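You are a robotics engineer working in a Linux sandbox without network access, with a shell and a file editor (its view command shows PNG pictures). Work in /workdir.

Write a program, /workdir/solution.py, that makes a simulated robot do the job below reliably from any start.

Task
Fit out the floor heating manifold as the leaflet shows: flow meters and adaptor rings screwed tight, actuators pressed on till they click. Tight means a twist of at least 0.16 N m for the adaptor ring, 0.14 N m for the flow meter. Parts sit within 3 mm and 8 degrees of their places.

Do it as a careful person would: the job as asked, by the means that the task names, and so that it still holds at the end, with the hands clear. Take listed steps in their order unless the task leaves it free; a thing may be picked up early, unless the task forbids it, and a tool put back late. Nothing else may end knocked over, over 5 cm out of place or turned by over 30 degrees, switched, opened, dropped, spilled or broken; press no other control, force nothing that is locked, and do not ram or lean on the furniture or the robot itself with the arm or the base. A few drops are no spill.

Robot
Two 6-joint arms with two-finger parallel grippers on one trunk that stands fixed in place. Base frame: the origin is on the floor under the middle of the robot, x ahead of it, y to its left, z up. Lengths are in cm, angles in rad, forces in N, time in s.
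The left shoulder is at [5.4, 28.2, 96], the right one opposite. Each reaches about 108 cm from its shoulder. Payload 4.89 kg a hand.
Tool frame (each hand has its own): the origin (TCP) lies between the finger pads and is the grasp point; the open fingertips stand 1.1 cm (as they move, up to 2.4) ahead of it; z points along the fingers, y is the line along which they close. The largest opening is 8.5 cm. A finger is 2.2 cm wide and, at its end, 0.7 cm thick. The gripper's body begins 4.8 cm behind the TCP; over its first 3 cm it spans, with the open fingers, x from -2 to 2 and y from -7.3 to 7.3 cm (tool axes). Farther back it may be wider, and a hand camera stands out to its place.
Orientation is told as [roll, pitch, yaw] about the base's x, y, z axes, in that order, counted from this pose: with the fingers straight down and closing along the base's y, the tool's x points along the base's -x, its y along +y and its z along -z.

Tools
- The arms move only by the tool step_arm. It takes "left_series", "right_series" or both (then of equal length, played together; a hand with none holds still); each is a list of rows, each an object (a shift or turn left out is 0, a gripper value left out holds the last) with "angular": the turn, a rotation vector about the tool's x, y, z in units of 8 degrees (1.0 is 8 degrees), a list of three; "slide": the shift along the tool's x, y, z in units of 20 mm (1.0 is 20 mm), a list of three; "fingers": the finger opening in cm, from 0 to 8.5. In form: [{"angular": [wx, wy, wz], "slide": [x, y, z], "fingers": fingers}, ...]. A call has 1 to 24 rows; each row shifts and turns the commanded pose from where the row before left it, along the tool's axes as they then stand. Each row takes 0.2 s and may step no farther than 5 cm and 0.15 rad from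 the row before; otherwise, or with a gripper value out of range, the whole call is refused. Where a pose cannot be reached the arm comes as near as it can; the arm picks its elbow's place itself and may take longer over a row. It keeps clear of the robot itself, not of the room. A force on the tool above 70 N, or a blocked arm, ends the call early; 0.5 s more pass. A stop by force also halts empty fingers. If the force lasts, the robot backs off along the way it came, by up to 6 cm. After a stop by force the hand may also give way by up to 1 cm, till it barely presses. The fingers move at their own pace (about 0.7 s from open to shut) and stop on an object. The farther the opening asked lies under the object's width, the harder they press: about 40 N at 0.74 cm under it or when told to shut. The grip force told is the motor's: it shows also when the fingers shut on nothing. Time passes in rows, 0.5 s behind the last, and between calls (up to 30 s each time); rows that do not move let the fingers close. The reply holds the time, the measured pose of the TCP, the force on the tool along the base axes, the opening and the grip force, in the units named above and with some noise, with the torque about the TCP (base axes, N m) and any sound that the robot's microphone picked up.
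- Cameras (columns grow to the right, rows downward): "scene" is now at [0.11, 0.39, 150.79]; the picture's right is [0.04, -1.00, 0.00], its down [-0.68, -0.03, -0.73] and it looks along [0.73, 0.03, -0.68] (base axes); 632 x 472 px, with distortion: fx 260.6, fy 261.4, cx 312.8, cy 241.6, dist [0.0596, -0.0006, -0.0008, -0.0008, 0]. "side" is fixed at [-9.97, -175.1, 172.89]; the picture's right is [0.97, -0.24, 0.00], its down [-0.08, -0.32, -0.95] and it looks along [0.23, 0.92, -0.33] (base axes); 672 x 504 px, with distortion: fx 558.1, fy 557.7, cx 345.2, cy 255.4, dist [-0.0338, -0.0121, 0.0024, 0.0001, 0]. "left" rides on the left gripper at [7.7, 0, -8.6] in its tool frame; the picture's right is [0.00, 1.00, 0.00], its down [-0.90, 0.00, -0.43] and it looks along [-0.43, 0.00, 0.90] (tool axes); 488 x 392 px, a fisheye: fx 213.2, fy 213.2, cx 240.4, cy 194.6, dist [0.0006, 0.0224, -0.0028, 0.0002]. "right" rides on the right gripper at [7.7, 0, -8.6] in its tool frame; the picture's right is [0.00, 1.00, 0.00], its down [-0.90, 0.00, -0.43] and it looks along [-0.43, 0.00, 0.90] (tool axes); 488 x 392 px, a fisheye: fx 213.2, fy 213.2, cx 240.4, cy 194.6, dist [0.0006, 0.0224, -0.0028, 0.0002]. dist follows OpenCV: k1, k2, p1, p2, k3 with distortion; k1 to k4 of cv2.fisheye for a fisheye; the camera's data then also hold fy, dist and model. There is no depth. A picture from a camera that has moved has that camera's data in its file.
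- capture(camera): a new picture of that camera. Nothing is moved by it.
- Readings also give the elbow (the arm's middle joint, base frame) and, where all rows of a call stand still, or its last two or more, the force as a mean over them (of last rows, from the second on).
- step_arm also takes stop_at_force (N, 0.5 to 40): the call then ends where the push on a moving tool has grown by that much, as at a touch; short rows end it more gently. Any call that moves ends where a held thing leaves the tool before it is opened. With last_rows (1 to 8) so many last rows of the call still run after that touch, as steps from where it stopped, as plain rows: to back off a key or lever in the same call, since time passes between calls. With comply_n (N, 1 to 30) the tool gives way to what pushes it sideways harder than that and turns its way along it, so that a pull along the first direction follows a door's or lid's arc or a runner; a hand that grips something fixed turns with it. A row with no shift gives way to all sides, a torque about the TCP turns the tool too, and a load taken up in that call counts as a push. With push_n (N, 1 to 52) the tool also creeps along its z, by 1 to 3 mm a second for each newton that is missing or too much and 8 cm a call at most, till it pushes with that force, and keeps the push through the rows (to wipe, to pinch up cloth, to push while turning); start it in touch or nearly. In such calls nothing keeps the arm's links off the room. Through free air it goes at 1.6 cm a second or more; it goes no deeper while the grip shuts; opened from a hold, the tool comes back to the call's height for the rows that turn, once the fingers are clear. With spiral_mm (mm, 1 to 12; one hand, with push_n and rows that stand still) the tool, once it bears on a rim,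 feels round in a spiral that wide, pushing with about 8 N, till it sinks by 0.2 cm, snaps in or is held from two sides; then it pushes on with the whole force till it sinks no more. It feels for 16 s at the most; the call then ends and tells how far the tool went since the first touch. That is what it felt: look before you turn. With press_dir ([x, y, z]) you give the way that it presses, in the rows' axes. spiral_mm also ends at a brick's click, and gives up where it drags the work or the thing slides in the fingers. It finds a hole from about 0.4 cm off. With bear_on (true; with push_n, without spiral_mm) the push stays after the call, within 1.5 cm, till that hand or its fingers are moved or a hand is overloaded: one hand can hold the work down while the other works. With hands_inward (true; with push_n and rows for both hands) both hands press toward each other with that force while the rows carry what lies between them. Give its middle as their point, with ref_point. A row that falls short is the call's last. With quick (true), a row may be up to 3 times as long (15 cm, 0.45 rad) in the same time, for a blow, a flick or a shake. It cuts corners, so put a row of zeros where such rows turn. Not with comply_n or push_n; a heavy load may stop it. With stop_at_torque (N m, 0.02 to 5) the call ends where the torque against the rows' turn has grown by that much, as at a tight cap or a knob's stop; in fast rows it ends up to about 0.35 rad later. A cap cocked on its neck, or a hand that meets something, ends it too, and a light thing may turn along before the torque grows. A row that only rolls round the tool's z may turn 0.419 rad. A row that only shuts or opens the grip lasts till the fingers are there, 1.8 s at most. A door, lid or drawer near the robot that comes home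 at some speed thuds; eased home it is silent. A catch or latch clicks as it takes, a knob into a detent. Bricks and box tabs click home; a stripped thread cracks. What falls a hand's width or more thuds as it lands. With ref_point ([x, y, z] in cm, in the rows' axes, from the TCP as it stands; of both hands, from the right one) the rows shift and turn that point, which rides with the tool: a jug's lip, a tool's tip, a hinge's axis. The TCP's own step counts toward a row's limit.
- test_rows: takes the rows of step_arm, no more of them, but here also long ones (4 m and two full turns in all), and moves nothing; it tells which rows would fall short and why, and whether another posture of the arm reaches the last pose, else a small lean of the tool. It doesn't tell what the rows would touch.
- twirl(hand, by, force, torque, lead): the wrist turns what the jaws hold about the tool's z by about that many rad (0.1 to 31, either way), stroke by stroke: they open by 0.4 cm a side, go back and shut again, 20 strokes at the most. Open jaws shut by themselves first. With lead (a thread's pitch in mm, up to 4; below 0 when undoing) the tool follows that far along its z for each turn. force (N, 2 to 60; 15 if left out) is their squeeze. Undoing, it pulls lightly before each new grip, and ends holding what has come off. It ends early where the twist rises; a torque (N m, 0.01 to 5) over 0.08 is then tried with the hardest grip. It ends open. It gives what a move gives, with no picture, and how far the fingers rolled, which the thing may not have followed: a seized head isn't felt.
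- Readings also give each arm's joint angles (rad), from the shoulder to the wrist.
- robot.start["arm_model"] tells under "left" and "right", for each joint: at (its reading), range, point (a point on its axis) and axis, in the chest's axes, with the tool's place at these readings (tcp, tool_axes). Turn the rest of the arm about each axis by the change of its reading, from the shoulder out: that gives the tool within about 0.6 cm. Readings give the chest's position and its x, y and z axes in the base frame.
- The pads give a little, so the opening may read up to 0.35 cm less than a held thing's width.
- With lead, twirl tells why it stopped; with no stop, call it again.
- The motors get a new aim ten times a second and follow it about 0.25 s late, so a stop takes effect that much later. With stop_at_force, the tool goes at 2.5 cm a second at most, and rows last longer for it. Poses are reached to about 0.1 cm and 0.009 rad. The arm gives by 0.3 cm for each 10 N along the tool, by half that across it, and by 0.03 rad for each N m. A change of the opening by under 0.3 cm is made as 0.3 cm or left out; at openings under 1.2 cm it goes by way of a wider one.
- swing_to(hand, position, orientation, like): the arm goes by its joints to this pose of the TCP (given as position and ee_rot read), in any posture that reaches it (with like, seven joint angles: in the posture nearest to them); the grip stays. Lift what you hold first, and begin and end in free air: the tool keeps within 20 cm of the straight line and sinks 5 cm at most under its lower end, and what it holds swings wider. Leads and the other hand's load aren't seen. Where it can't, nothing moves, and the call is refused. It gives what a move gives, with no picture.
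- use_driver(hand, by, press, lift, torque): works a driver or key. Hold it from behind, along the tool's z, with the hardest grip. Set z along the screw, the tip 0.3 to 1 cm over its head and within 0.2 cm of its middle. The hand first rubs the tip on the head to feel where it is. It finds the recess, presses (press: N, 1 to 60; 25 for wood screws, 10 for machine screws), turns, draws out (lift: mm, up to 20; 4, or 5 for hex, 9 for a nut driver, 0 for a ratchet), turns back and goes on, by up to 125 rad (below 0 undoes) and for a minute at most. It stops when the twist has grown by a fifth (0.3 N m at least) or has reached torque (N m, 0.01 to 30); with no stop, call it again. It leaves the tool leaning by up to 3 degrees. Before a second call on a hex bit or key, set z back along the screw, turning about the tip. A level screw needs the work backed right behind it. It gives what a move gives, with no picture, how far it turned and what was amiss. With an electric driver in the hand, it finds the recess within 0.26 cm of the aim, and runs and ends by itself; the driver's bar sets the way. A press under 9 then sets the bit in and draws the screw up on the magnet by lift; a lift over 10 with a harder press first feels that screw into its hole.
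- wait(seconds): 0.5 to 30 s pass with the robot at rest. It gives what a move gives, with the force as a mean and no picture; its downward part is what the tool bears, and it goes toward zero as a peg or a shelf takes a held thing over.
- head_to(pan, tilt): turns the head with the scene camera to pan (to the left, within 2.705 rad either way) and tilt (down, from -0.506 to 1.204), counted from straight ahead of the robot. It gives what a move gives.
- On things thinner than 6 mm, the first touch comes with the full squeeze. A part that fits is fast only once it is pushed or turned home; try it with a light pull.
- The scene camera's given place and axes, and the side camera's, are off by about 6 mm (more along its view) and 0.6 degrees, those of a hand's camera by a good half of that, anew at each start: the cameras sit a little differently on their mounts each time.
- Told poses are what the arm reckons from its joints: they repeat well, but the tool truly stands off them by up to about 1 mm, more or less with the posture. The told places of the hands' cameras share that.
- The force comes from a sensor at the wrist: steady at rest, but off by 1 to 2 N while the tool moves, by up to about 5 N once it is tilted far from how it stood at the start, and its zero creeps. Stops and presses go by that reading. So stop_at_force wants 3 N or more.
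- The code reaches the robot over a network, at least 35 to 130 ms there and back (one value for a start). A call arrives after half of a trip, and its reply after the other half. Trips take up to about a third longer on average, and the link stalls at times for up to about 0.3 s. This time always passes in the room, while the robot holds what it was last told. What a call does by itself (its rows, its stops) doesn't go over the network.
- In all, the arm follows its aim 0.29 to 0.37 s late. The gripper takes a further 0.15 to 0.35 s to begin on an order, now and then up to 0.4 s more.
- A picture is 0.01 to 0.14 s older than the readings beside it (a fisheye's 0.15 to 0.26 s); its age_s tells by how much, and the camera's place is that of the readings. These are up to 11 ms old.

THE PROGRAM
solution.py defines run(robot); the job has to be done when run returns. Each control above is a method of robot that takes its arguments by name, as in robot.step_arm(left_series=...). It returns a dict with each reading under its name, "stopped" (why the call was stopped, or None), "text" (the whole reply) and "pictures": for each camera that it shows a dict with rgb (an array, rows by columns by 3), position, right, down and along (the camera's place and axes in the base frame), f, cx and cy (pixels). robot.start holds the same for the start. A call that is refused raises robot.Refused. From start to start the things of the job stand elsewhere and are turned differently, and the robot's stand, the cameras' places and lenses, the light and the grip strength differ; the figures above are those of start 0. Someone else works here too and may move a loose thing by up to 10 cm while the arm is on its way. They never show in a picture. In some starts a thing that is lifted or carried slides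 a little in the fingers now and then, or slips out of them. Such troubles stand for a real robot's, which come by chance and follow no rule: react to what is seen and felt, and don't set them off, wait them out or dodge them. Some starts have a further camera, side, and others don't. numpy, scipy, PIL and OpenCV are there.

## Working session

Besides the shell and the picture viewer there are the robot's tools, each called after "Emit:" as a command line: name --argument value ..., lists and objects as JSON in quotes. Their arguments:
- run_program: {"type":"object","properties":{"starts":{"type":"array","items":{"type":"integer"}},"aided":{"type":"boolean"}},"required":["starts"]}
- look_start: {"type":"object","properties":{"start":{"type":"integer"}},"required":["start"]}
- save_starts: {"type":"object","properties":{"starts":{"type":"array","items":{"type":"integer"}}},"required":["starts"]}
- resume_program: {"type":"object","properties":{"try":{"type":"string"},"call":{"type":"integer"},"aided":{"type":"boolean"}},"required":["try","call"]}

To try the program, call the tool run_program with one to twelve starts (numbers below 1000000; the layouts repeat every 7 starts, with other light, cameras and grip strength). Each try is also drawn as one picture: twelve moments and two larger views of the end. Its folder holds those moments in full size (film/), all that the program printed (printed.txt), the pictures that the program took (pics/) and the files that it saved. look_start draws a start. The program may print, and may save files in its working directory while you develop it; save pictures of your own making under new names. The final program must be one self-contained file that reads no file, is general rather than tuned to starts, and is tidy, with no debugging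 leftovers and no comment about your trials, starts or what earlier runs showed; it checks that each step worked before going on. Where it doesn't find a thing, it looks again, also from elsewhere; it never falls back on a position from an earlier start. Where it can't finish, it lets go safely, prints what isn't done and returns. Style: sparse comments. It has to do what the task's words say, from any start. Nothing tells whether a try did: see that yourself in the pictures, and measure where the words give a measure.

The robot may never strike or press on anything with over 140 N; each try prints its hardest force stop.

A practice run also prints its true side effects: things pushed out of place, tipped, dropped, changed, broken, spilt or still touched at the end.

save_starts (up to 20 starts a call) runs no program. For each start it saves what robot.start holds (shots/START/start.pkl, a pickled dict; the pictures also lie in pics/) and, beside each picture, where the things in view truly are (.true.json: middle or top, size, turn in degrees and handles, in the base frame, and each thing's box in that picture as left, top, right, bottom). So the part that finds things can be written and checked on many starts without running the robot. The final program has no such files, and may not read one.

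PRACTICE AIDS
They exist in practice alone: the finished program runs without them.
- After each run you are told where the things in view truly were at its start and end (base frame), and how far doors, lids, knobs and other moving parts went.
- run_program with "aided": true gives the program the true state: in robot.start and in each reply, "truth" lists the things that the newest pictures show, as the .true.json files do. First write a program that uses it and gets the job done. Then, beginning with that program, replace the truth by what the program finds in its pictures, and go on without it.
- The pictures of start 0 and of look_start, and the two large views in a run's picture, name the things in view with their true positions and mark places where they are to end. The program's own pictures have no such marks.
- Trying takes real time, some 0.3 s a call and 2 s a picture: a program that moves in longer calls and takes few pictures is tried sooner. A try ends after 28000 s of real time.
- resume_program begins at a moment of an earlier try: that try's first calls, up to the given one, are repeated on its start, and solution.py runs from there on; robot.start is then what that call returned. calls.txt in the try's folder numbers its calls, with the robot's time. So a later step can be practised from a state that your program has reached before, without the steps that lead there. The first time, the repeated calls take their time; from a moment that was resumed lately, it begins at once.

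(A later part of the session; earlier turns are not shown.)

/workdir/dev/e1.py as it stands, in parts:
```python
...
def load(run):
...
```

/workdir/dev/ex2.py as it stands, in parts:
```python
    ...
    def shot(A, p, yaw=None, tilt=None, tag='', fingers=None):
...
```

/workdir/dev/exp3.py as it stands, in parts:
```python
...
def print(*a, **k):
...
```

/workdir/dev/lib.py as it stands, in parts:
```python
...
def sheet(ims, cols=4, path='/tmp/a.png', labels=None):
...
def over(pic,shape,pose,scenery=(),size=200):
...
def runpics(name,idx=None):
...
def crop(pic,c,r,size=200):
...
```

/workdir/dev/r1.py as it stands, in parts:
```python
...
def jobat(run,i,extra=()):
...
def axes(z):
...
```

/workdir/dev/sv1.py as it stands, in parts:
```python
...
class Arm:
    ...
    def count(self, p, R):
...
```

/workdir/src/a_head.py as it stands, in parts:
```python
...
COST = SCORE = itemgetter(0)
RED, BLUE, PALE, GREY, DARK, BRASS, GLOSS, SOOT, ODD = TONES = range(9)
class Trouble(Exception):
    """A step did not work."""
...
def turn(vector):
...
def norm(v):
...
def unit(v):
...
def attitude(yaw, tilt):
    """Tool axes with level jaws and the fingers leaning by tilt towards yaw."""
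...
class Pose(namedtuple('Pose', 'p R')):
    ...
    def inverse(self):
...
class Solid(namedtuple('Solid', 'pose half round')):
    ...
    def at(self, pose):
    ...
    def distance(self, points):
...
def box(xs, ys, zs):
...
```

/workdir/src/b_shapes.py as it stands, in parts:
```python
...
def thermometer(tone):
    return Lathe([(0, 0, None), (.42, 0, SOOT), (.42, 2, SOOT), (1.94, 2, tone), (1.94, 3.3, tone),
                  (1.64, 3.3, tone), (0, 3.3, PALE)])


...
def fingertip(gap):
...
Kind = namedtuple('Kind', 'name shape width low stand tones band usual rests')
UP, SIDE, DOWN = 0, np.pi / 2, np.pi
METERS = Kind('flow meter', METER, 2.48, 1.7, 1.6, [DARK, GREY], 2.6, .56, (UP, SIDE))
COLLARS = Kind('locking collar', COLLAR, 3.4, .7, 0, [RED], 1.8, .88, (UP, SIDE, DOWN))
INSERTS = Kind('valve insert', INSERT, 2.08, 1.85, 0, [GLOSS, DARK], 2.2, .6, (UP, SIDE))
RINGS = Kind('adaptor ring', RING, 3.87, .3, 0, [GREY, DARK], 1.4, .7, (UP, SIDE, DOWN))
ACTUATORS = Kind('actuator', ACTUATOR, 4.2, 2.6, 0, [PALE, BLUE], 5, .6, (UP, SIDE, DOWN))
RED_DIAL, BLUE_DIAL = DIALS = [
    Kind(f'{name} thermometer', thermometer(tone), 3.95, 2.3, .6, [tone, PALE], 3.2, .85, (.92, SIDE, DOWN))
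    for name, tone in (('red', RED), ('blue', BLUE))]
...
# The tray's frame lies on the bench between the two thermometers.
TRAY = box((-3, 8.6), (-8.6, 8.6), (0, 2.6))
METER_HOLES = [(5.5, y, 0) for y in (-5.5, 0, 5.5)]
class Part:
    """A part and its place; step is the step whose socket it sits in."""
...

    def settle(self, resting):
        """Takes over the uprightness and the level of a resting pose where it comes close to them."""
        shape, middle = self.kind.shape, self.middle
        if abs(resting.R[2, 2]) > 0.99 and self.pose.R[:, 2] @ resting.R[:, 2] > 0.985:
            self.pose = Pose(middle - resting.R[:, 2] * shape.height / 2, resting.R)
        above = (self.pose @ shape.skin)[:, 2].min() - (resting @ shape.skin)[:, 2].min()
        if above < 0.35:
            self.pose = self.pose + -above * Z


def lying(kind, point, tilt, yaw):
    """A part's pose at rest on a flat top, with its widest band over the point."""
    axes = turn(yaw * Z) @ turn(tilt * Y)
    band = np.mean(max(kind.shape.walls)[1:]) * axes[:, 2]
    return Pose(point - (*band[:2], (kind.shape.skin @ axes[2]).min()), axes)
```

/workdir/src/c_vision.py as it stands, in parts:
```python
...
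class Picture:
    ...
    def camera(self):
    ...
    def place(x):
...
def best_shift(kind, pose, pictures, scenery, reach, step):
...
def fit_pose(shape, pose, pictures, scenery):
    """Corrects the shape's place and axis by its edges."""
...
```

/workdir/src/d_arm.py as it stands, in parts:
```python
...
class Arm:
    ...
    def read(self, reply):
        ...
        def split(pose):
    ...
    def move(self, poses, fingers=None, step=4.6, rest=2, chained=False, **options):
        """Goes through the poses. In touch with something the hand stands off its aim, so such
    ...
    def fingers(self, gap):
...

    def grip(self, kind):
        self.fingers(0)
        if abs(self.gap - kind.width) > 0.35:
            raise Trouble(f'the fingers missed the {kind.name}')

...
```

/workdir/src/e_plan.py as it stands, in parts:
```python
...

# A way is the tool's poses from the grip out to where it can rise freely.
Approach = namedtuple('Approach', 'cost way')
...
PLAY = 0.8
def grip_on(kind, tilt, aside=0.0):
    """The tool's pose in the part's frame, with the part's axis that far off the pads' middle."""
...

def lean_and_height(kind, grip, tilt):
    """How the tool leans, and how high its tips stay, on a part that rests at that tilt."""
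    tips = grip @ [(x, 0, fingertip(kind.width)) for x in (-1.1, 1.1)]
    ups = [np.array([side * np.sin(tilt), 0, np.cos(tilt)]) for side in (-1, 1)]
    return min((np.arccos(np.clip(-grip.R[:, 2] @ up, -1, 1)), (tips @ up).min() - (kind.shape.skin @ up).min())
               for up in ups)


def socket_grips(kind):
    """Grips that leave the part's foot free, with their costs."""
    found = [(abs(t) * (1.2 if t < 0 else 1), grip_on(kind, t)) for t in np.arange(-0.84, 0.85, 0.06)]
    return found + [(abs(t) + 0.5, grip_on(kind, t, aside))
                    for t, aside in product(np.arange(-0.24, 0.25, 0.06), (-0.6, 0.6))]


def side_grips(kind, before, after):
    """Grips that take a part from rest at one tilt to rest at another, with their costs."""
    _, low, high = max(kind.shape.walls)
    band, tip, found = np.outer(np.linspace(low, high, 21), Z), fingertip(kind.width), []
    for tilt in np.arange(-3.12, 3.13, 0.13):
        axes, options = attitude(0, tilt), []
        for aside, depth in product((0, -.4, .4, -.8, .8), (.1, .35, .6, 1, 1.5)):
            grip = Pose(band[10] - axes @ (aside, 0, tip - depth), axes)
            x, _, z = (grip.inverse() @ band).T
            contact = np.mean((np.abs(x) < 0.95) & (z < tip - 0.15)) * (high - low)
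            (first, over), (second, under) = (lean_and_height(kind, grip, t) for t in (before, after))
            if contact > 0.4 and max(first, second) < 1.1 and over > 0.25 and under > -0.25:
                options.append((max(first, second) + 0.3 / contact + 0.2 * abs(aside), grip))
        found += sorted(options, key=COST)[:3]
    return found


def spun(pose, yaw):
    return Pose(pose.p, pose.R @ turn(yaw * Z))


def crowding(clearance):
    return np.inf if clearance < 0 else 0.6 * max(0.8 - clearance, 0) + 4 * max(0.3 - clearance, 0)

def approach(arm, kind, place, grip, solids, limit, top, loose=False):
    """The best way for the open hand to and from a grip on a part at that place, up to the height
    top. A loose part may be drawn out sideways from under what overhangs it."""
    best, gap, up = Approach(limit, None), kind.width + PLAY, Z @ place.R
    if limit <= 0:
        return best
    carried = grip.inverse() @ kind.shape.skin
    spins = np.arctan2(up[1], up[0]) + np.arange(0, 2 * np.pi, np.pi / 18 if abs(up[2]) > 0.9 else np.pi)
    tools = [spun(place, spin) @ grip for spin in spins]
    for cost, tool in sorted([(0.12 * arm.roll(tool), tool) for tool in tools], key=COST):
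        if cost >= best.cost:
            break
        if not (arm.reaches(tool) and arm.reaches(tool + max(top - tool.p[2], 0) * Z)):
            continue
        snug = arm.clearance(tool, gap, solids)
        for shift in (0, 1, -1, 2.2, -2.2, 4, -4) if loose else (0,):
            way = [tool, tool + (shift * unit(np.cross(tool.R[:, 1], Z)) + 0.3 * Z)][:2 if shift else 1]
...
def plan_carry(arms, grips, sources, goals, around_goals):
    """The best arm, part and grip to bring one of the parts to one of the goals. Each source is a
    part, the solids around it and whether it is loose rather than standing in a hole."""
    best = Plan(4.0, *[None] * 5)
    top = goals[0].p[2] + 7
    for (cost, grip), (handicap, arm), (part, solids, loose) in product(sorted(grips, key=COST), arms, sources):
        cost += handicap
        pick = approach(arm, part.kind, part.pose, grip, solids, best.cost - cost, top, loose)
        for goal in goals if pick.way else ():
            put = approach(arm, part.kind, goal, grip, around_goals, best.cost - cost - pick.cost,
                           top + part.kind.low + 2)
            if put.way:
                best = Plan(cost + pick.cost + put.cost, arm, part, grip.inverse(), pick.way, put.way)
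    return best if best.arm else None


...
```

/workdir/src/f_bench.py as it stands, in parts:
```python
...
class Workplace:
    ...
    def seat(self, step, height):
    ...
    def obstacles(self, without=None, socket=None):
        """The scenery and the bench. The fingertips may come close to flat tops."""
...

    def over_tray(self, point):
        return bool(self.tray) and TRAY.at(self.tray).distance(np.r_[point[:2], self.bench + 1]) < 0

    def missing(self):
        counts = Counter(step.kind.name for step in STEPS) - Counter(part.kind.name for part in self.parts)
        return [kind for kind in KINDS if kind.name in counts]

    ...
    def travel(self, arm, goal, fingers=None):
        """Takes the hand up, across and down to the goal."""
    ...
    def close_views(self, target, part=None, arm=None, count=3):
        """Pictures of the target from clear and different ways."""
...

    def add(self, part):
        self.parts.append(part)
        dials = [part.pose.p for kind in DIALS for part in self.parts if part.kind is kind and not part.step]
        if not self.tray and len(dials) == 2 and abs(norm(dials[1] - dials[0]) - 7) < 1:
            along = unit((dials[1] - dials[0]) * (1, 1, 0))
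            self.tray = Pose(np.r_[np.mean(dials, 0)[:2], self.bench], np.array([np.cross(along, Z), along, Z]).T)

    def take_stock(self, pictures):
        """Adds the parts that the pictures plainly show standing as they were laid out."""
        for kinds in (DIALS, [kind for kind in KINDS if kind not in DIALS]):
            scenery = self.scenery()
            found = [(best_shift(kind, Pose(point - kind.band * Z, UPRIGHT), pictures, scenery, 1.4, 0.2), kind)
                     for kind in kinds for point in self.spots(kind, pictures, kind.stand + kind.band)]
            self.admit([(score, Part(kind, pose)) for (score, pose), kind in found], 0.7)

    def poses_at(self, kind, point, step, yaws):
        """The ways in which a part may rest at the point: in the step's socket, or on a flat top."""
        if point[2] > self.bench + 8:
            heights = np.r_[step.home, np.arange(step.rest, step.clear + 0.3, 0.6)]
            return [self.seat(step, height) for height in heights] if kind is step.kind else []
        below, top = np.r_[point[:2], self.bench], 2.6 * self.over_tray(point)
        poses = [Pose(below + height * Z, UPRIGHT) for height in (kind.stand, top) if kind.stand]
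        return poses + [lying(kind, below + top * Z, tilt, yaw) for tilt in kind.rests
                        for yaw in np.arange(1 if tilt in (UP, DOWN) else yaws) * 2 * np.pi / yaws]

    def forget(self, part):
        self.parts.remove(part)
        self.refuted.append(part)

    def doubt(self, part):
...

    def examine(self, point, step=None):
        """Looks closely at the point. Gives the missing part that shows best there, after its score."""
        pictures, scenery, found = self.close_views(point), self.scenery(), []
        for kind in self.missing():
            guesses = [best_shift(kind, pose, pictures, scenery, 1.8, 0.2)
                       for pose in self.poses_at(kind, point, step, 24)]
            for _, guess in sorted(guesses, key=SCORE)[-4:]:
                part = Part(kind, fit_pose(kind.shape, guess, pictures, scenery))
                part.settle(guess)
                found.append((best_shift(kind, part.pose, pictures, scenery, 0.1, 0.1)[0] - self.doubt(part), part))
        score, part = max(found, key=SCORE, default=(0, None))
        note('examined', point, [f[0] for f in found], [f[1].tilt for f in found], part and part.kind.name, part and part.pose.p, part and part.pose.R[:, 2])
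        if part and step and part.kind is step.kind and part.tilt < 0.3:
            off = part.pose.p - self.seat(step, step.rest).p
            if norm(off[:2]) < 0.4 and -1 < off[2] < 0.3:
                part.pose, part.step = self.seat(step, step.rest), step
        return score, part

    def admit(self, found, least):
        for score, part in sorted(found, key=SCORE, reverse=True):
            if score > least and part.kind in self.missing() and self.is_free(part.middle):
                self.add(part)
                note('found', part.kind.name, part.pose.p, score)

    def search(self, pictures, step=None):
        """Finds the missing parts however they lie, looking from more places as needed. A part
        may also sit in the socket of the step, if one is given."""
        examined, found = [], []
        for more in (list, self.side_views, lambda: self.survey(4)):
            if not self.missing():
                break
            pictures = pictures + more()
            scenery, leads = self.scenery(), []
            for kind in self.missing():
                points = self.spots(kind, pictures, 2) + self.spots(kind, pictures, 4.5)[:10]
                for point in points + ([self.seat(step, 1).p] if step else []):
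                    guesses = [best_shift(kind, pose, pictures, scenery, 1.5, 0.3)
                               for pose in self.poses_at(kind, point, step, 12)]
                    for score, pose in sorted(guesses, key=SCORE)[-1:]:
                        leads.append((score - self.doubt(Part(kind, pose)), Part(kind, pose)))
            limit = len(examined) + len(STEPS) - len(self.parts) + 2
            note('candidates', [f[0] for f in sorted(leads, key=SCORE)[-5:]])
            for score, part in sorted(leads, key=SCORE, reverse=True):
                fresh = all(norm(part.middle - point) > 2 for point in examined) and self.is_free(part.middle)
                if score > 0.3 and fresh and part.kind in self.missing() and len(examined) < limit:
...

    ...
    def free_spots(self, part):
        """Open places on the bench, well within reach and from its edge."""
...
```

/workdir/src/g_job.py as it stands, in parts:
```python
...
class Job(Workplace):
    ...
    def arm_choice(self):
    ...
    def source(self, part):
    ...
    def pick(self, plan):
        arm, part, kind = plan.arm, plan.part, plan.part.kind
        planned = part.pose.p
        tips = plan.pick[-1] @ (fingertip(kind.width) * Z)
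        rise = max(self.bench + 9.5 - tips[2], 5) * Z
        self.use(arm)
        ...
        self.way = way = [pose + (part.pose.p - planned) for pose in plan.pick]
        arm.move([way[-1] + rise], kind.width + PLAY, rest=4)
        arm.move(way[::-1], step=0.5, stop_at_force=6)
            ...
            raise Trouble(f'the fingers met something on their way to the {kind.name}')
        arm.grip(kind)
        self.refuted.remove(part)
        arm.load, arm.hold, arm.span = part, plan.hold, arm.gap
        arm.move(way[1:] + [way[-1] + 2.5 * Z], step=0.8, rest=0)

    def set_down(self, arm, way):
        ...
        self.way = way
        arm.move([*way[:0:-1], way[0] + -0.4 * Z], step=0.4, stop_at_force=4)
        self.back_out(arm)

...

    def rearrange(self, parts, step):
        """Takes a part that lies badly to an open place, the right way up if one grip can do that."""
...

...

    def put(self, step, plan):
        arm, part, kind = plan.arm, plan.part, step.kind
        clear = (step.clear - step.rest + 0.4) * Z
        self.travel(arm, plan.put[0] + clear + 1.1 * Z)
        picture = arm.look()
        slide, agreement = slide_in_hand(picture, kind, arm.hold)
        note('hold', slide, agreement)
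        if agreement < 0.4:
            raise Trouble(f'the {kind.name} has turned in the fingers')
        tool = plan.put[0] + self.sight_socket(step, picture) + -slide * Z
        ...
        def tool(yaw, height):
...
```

```bash
cd /workdir; cat > /tmp/v.py <<'E'
exec(open('/workdir/dev/r1.py').read().split("if __name__")[0])
ims=[]
P=runpics('018_start30',[240,241,242,244,245,246,257,258,259,279])
for idx,p,z in (((240,241,242),(81.66,-37.61,77.22),(0,0,-1)),((244,245,246,257,258,259,279),(73.78,-37.15,75.85),(-1,0,0))):
    pose=Pose(np.array(p),axes(z))
    for i in idx: ims.append(over(P[i],RED_DIAL.shape,pose,size=250))
P=runpics('018_start28',[164,165,166,623,624,625])
for i in (164,165,166): ims.append(over(P[i],RED_DIAL.shape,Pose(np.array((92.23,-26.91,76.83)),axes((.32,.66,.68))),size=250))
for i in (623,624): ims.append(over(P[i],RED_DIAL.shape,Pose(np.array((92.74,-18.04,74.24)),axes((-.76,.11,.64))),size=250))
sheet(ims,5)
E
python /tmp/v.py
```

```text
(no output)
```

View /tmp/a.png

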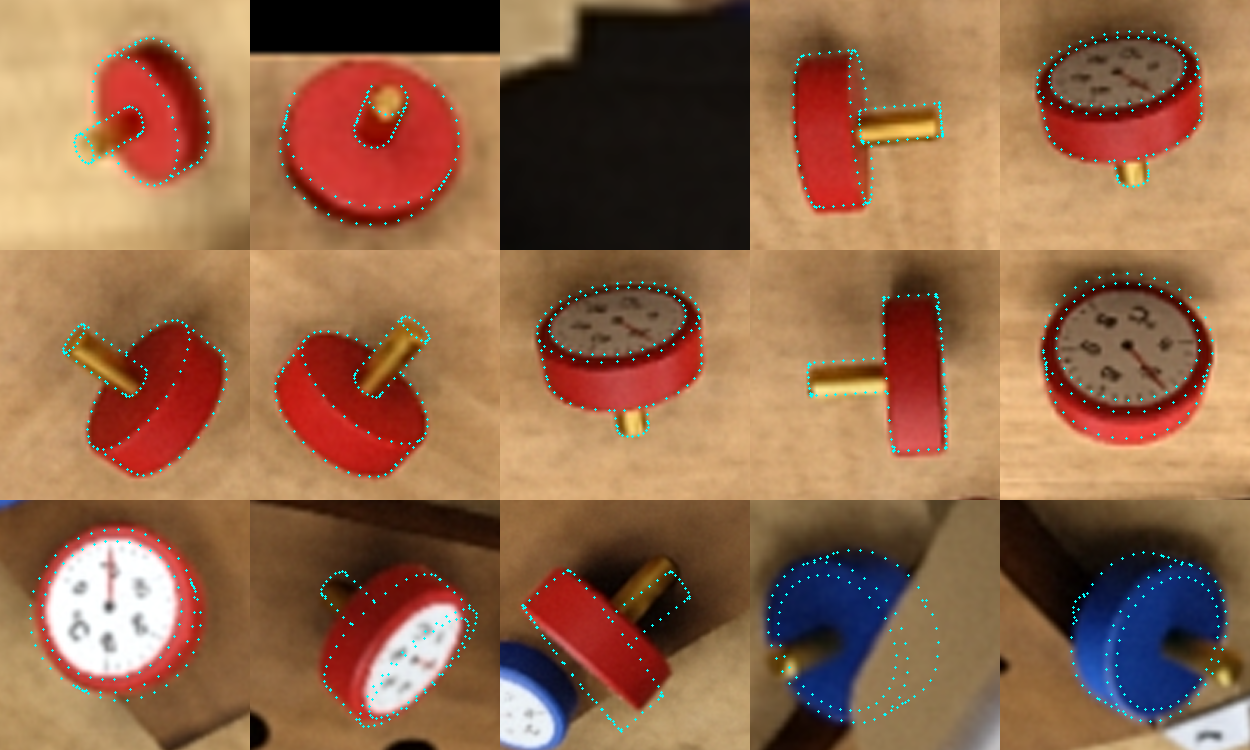

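```bash
cd /workdir; python - <<'E'
exec(open('/workdir/dev/lib.py').read())
import json
for f in sorted(glob.glob('/workdir/runs/002_start0/pics/0*_right.json')):
    d=json.load(open(f)); print(f[-14:],np.array(d['position']),np.array(d['along']))
P=runpics('016_start7',range(10))
# triangulate leaflet corners roughly: show pictures that see it
sheet([P[i].shot['rgb'] for i in (2,3,4,5)],2)
for i in (2,3,4,5): print(i,P[i].camera.p,P[i].camera.R[:,2])
E
```

```text
000_right.json [ 45.38 -17.7  117.96] [ 0.43  0.   -0.9 ]
005_right.json [ 73.64 -17.87 107.31] [ 0.89  0.   -0.46]
008_right.json [ 91.64 -20.95 100.28] [ 0.89 -0.   -0.45]
012_right.json [ 95.04 -16.94 100.53] [ 0.89  0.   -0.45]
015_right.json [ 95.04 -16.94 100.53] [ 0.89  0.   -0.45]
018_right.json [ 95.16 -17.37 100.54] [ 0.89  0.   -0.45]
022_right.json [ 95.8  -19.52 100.52] [ 0.89  0.01 -0.45]
025_right.json [ 97.49 -35.85  91.23] [ 0.89 -0.   -0.45]
029_right.json [ 97.59 -26.97  91.29] [ 0.89 -0.   -0.46]
032_right.json [ 97.51 -22.15  91.25] [ 0.89 -0.01 -0.46]
036_right.json [ 97.3  -21.11  91.23] [ 0.89 -0.   -0.46]
039_right.json [ 87.68 -11.21 106.3 ] [ 0.74  0.   -0.67]
043_right.json [ 85.45  -9.28 106.31] [ 0.68  0.01 -0.74]
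2 [ 81.66 -42.47 105.64] [ 0.52  0.   -0.86]
3 [ 81.34  43.08 105.89] [ 0.52  0.   -0.85]
4 [ 81.59 -18.38 105.57] [ 0.52 -0.   -0.85]
5 [ 81.26  19.14 105.85] [ 0.53 -0.   -0.85]
```

View /tmp/a.png

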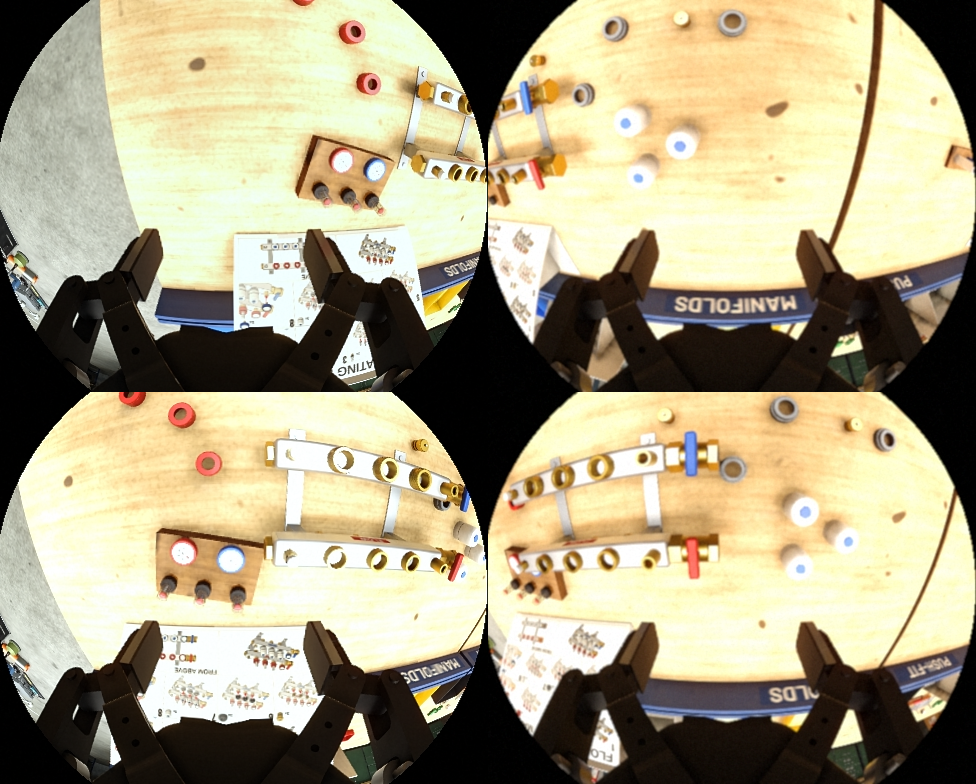

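```bash
cd /workdir; python - <<'E'
from PIL import Image
ims=[Image.open('runs/002_start0/pics/%03d_right.png'%i).rotate(180) for i in (25,29)]
W=Image.new('RGB',(1400,700))
for k,im in enumerate(ims): W.paste(im.crop((130,130,370,370)).resize((700,700),Image.BICUBIC),(700*k,0))
W.save('/tmp/a.png')
E
```

```text
(no output)
```

View /tmp/a.png

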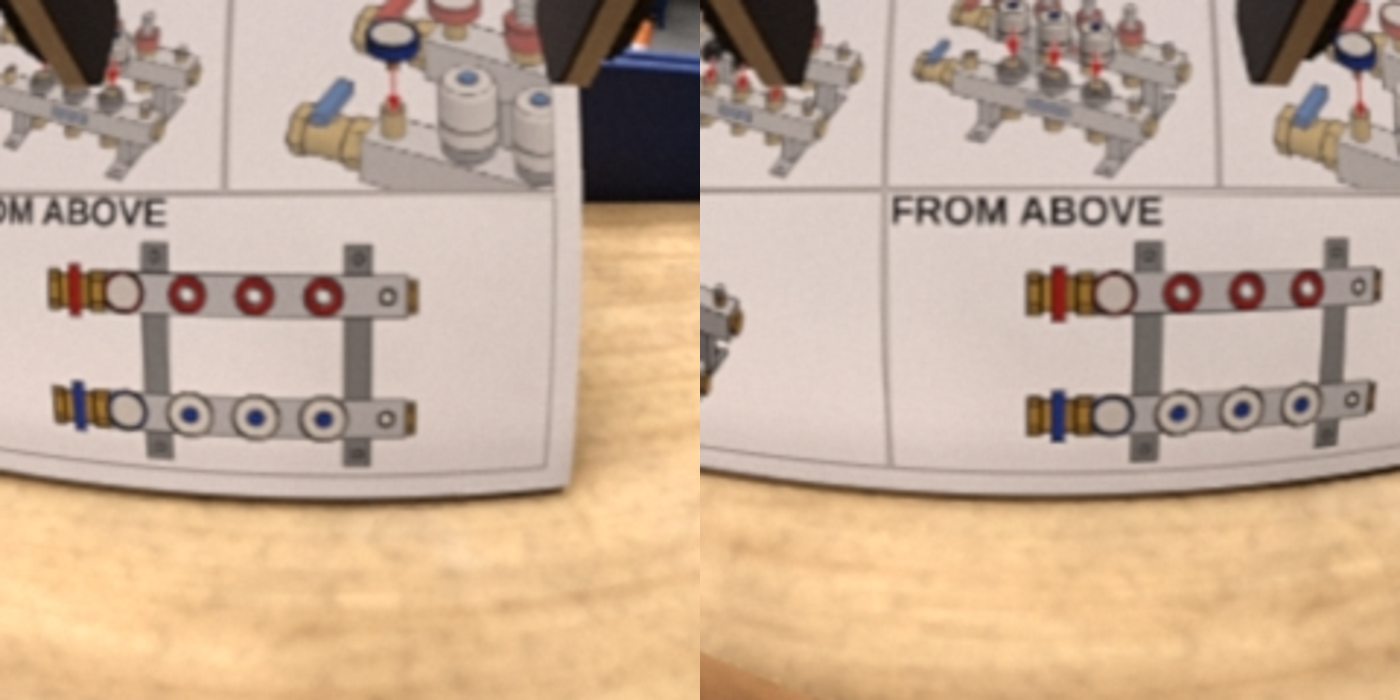

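```bash
cd /workdir; cp -r src /tmp/src_v1; python - <<'E'
def sub(p,a,b,n=1):
    s=open(p).read(); assert s.count(a)>=1,(p,a); 
    if n: assert s.count(a)==n,(p,a,s.count(a))
    open(p,'w').write(s.replace(a,b))
def between(p,a,b,new):
    s=open(p).read(); i=s.index(a); j=s.index(b,i) if b else len(s)
    open(p,'w').write(s[:i]+new+s[j:])
p='src/b_shapes.py'
sub(p,"(.42, 0, SOOT), (.42, 2, SOOT)","(.38, 0, GLOSS), (.38, 2, GLOSS)")
sub(p,"1.4, .7, (UP, SIDE, DOWN))","1.4, .7, (UP, SIDE + .06, DOWN))")
between(p,"    def settle(self, resting):","def lying(",'''    def settled(self, resting):
        """The part with the uprightness and the level of a resting pose, where it comes close to them."""
        shape, pose = self.kind.shape, self.pose
        if abs(resting.R[2, 2]) > 0.99 and pose.R[:, 2] @ resting.R[:, 2] > 0.985:
            pose = Pose(self.middle - resting.R[:, 2] * shape.height / 2, resting.R)
        above = (pose @ shape.skin)[:, 2].min() - (resting @ shape.skin)[:, 2].min()
        return Part(self.kind, pose + -above * Z if above < 0.35 else pose)


''')
p='src/d_arm.py'
sub(p,'''    def grip(self, kind):
        self.fingers(0)
        if abs(self.gap - kind.width) > 0.35:''','''    def grip(self, kind, width=None):
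        self.fingers(0)
        if abs(self.gap - (width or kind.width)) > 0.35:''')
p='src/e_plan.py'
between(p,"# A way is the tool's","RISES =",'''# A grip's pose is the tool's in the part's frame. A way is the tool's poses from the grip out to
# where it can rise freely.
Grip = namedtuple('Grip', 'cost pose width')
Approach = namedtuple('Approach', 'cost way')
Plan = namedtuple('Plan', 'cost arm part grip pick put')
''')
between(p,"def lean_and_height(","def spun(",'''def lean_and_height(kind, grip, tilt):
    """How the tool leans, and how high its tips stay, on a part that rests at that tilt."""
    tips = grip.pose @ [(1.1 * x, (grip.width / 2 + 1) * y, fingertip(grip.width))
                        for x, y in product((-1, 1), repeat=2)]
    ups = [np.array([side * np.sin(tilt), 0, np.cos(tilt)]) for side in (-1, 1)]
    return min((np.arccos(np.clip(-grip.pose.R[:, 2] @ up, -1, 1)),
                (tips @ up).min() - (kind.shape.skin @ up).min()) for up in ups)


def socket_grips(kind):
    """Grips that leave the part's foot free."""
    grips = [Grip(abs(t) * (1.2 if t < 0 else 1), grip_on(kind, t), kind.width)
             for t in np.arange(-0.84, 0.85, 0.06)]
    return grips + [Grip(abs(t) + 0.5, grip_on(kind, t, aside), kind.width)
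                    for t, aside in product(np.arange(-0.24, 0.25, 0.06), (-0.6, 0.6))]


def turning_grips(kind, before, after):
    """Grips, across the widest band or from end to end, that take a part from rest at one tilt to
    rest at another."""
    length, grips = kind.shape.height, []
    holds = [(0, attitude(0, t), kind.width, max(kind.shape.walls)[1:]) for t in np.arange(-3.12, 3.13, 0.13)]
    holds += [(0.6, turn((SIDE + t) * Z) @ turn(end * X), length, (0, length))
              for t, end in product(np.arange(-1.05, 1.06, 0.15), (-SIDE, SIDE))]
    for cost, axes, width, (low, high) in holds:
        band, tip, options = np.outer(np.linspace(low, high, 21), Z), fingertip(width), []
        for aside, depth in product((0, -.4, .4, -.8, .8), (.1, .35, .6, 1, 1.5)):
            grip = Grip(cost + 0.2 * abs(aside), Pose(band[10] - axes @ (aside, 0, tip - depth), axes), width)
            x, _, z = (grip.pose.inverse() @ band).T
            contact = np.mean((np.abs(x) < 0.95) & (z < tip - 0.15)) * (high - low)
            (first, over), (second, under) = (lean_and_height(kind, grip, t) for t in (before, after))
            if contact > 0.4 and max(first, second) < 1.1 and over > 0.25 and under > -0.25:
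                options.append(grip._replace(cost=grip.cost + max(first, second) + 0.3 / contact))
        grips += sorted(options, key=COST)[:3]
    return grips


''')
sub(p,"kind.width + PLAY, Z @ place.R","grip.width + PLAY, Z @ place.R")
sub(p,"carried = grip.inverse() @ kind.shape.skin","carried = grip.pose.inverse() @ kind.shape.skin")
sub(p,"tools = [spun(place, spin) @ grip for spin in spins]","tools = [spun(place, spin) @ grip.pose for spin in spins]")
sub(p,'''    for (cost, grip), (handicap, arm), (part, solids, loose) in product(sorted(grips, key=COST), arms, sources):
        cost += handicap
''','''    for grip, (handicap, arm), (part, solids, loose) in product(sorted(grips, key=COST), arms, sources):
        cost = grip.cost + handicap
''')
sub(p,"arm, part, grip.inverse(), pick.way","arm, part, grip, pick.way")

p='src/f_bench.py'
between(p,"    def over_tray(self, point):","    def missing(self):",'''    def over_tray(self, point, margin=0.0):
        return bool(self.tray) and TRAY.at(self.tray).distance(np.r_[point[:2], self.bench + 1.3]) < margin

''')
between(p,"    def add(self, part):","    def take_stock(",'''    def add(self, part):
        self.parts.append(part)
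        dials = [other.pose.p for kind in DIALS for other in self.parts if other.kind is kind
                 and other.tilt < 0.1 and other.pose.p[2] < self.bench + 1.5]
        if part.kind in DIALS and len(dials) == 2 and abs(norm(dials[1] - dials[0]) - 7) < 1:
            along = unit((dials[1] - dials[0]) * (1, 1, 0))
            self.tray = Pose(np.r_[np.mean(dials, 0)[:2], self.bench], np.array([np.cross(along, Z), along, Z]).T)

''')
between(p,"    def poses_at(","    def forget(",'''    def poses_at(self, kind, point, step, tilts, yaws):
        """The ways in which a part may rest at the point: in the step's socket, in a hole of the tray,
        or at one of the tilts on the bench or the tray."""
        if point[2] > self.bench + 8:
            heights = np.r_[step.home, np.arange(step.rest, step.clear + 0.3, 0.6)]
            return [self.seat(step, height) for height in heights] if kind is step.kind else []
        below = np.r_[point[:2], self.bench]
        tops = {TRAY_HEIGHT * self.over_tray(point, margin) for margin in (-1, 1)}
        poses = [Pose(below + height * Z, UPRIGHT) for height in (kind.stand, *tops) if kind.stand]
        return poses + [lying(kind, below + top * Z, tilt, yaw) for top, tilt in product(tops, tilts)
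                        for yaw in np.arange(1 if tilt in (UP, DOWN) else yaws) * 2 * np.pi / yaws]

''')
between(p,"    def examine(self","    def admit(",'''    def fits(self, kind, poses, pictures):
        """Scores and parts, fitted to the pictures from the likeliest of the poses."""
        scenery = self.scenery()
        guesses = [best_shift(kind, pose, pictures, scenery, 1.8, 0.2) for pose in poses]
        for _, guess in sorted(guesses, key=SCORE)[-4:]:
            free = Part(kind, fit_pose(kind.shape, guess, pictures, scenery))
            for part, odds in ((free.settled(guess), 0), (free, 0.08)):
                yield best_shift(kind, part.pose, pictures, scenery, 0.1, 0.1)[0] - odds - self.doubt(part), part

    def examine(self, point, step=None):
        """Looks closely at the point. Gives the missing part that shows best there, after its score."""
        pictures = self.close_views(point)
        found = [fit for kind in self.missing()
                 for fit in self.fits(kind, self.poses_at(kind, point, step, kind.rests, 24), pictures)]
        if all(score < 0.85 for score, _ in found):
            found += [(score - 0.05, part) for kind in self.missing()
                      for score, part in self.fits(kind, self.poses_at(kind, point, step, LEANS, 12), pictures)]
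        score, part = max(found, key=SCORE, default=(0, None))
        note('examined', point, [score], [part.tilt if part else 0], part and part.kind.name, part and part.pose.p, part and part.pose.R[:, 2])
        if part and step and part.kind is step.kind and part.tilt < 0.3:
            off = part.pose.p - self.seat(step, step.rest).p
            if norm(off[:2]) < 0.4 and -1 < off[2] < 0.3:
                part.pose, part.step = self.seat(step, step.rest), step
        return score, part

''')
sub(p,"self.poses_at(kind, point, step, 12)]","self.poses_at(kind, point, step, kind.rests, 12)]")
p='src/b_shapes.py'
sub(p,"TRAY = box((-3, 8.6), (-8.6, 8.6), (0, 2.6))","TRAY_HEIGHT = 2.6\nTRAY = box((-3, 8.6), (-8.6, 8.6), (0, TRAY_HEIGHT))")
sub(p,"UP, SIDE, DOWN = 0, np.pi / 2, np.pi\n","UP, SIDE, DOWN = 0, np.pi / 2, np.pi\nLEANS = (.35, .7, 1.15, 1.95, 2.35, 2.75)\n")

p='src/g_job.py'
sub(p,"arm, part, kind = plan.arm, plan.part, plan.part.kind\n        planned = part.pose.p\n        tips = plan.pick[-1] @ (fingertip(kind.width) * Z)",
      "arm, part, kind, width = plan.arm, plan.part, plan.part.kind, plan.grip.width\n        planned = part.pose.p\n        tips = plan.pick[-1] @ (fingertip(width) * Z)")
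sub(p,"arm.move([way[-1] + rise], kind.width + PLAY, rest=4)","arm.move([way[-1] + rise], width + PLAY, rest=4)")
sub(p,"        arm.grip(kind)\n","        arm.grip(kind, width)\n")
sub(p,"part, plan.hold, arm.gap","part, plan.grip.pose.inverse(), arm.gap")
sub(p,"step=0.4, stop_at_force=4)","step=0.4, stop_at_force=8)")
between(p,"    def rearrange(","    def put(",'''    def rearrange(self, parts):
        """Takes a part that lies badly to an open place, the right way up if one grip can do that."""
        kind, best, least = parts[0].kind, None, np.inf
        for (detour, tilt), part in product(zip((0, 1.8, 3.2), kind.rests), parts):
            if detour < least:
                goals = [lying(kind, spot, tilt, yaw) for spot in self.free_spots(part)
                         for yaw in ((0,) if tilt in (UP, DOWN) else (np.pi, np.pi / 2, -np.pi / 2))]
                plan = plan_carry(self.arm_choice(), turning_grips(kind, part.tilt, tilt), [self.source(part)],
                                  goals, self.obstacles(part))
                if plan and plan.cost + detour < least:
                    best, least = plan, plan.cost + detour
        if not best:
            for part in parts:
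                self.forget(part)
            raise Trouble(f'no {kind.name} can be got at')
        note('rearrange', best.part.tilt, Part(kind, best.put[0] @ best.grip.pose.inverse()).tilt, best.arm.side, best.cost, best.grip.width, np.arccos(-best.pick[0].R[2, 2]), np.arccos(-best.put[0].R[2, 2]), best.put[0].p)
        self.pick(best)
        self.set_down(best.arm, best.put)
        self.admit([self.examine(Part(kind, best.put[0] @ best.arm.hold).middle)], 0.6)

    def bring(self, step):
        kind = step.kind
        for _ in range(5):
            parts = [part for part in self.parts if part.kind is kind and not part.step]
            if not parts:
                raise Trouble(f'no {kind.name} is to be seen')
            ready = [part for part in parts if part.tilt < 0.15 or UP not in kind.rests]
            grips = [grip for grip in socket_grips(kind)
                     if all(lean_and_height(kind, grip, part.tilt)[1] > 0.25 for part in ready)]
            plan = plan_carry(self.arm_choice(), grips, [self.source(part) for part in ready],
                              [self.seat(step, step.rest)], self.obstacles(socket=step.socket))
            if plan:
                note('plan', kind.name, plan.arm.side, plan.cost, 'tilt', np.arccos(-plan.grip.pose.R[2, 2]), len(plan.pick))
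                self.pick(plan)
                return self.put(step, plan)
            self.rearrange(parts)
        raise Trouble(f'the {kind.name} does not come to lie well')

''')
sub(p,'''        self.travel(arm, plan.put[0] + clear + 1.1 * Z)
''','''        try:
            self.travel(arm, plan.put[0] + clear + 1.1 * Z)
        finally:
            if norm((arm.tool.p - plan.put[0].p)[:2]) < 5:
                self.reached = step
''')
E
cat > dev/r2.py <<'E'
exec(open('/workdir/dev/r1.py').read().split("if __name__")[0])
def note(*a): print('   ',*[np.round(x,2) if not isinstance(x,(str,type(None))) else x for x in a])
class Done(Exception): pass
def stop(*a): raise Done
for run,i,kind,p,z in (('018_start30',38,METERS,(86.37,-15.2,75.15),(-.96,-.29,.01)),('018_start30',127,METERS,(99.86,-40.48,75.22),(-.07,1,-.02)),
     ('018_start30',298,INSERTS,(77.35,16.07,74.73),(.4,-.91,.1)),('018_start30',383,INSERTS,(66.97,39.3,74.77),(.78,-.62,.08)),('018_start32',109,METERS,(97.65,-25.38,75.16),(-.98,.2,.02)),
     ('018_start28',269,INSERTS,(66.36,16.42,74.8),(.87,-.49,.06))):
    J,P=jobat(run,i); part=Part(kind,Pose(np.array(p),axes(z))); J.parts.append(part); J.pick=stop
    print(run,kind.name); t=time.time()
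    try: J.rearrange([part])
    except Done: pass
    except Trouble as e: print(e)
    print('    %.1fs'%(time.time()-t))
E
python dev/r2.py
```

```text
018_start30 flow meter
    rearrange 1.56 1.57 right 1.95 6.4 0.75 0.75 [ 71.7  -37.85  76.51]
    2.3s
018_start30 flow meter
    rearrange 1.59 1.57 right 1.12 6.4 0.15 0.15 [ 70.78 -40.15  76.61]
    0.6s
018_start30 valve insert
no valve insert can be got at
    2.0s
018_start30 valve insert
    rearrange 1.49 1.57 left 1.05 3 0.08 0.0 [70.6  29.56 76.92]
    0.9s
018_start32 flow meter
no flow meter can be got at
    1.3s
018_start28 valve insert
    rearrange 1.51 1.57 left 0.68 2.08 0.05 0.01 [71.   55.02 76.73]
    2.4s
```

```bash
cd /workdir; ls; ls dev src runs; wc -l src/*; cat dev/build.sh
```

```text
__pycache__
dev
pics
runs
shots
solution.py
src
start0
dev:
b1.py
b2.py
b3.py
base.py
build.sh
col0.py
e1.py
e2.py
e3.py
ex1.py
ex2.py
ex3.py
ex4.py
ex5.py
ex6.py
ex7.py
exp1.py
exp2.py
exp3.py
exp4.py
fails.py
geo0.py
geo1.py
grip0.py
lathe.py
lib.py
man0.py
man1.py
mv.py
mv2.py
r1.py
r2.py
sheet.py
stats.py
sv1.py
t1.py
t10.py
t2.py
t3.py
t4.py
t5.py
t6.py
t7.py
t8.py
t9.py
tail.py
top.py
v1.py
v2.py
v3.py
x0.npy

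runs:
002_start0
003_start0
004_start0
005_start0
006_start0
007_start0
008_start0
009_start1
009_start2
009_start3
009_start4
010_start0
010_start10
010_start11
010_start5
010_start6
010_start7
010_start8
010_start9
011_start0
011_start1
011_start3
011_start4
012_start12
012_start13
012_start14
012_start15
012_start16
012_start17
012_start18
012_start19
013_start0
013_start1
013_start4
013_start5
014_start10
014_start12
014_start13
014_start15
014_start16
014_start17
014_start18
014_start7
015_start20
015_start21
015_start22
015_start23
016_start10
016_start19
016_start24
016_start25
016_start26
016_start27
016_start3
016_start7
018_start28
018_start29
018_start30
018_start32
019_start1

src:
a_head.py
b_shapes.py
c_vision.py
d_arm.py
e_plan.py
f_bench.py
g_job.py
  125 src/a_head.py
  183 src/b_shapes.py
  261 src/c_vision.py
  161 src/d_arm.py
  132 src/e_plan.py
  317 src/f_bench.py
  286 src/g_job.py
 1465 total
#!/bin/bash
cd /workdir
cat src/[a-z]_*.py > solution.py
[ "$1" = final ] || cat dev/tail.py $1 >> solution.py
python -m py_compile solution.py && wc -l solution.py
```

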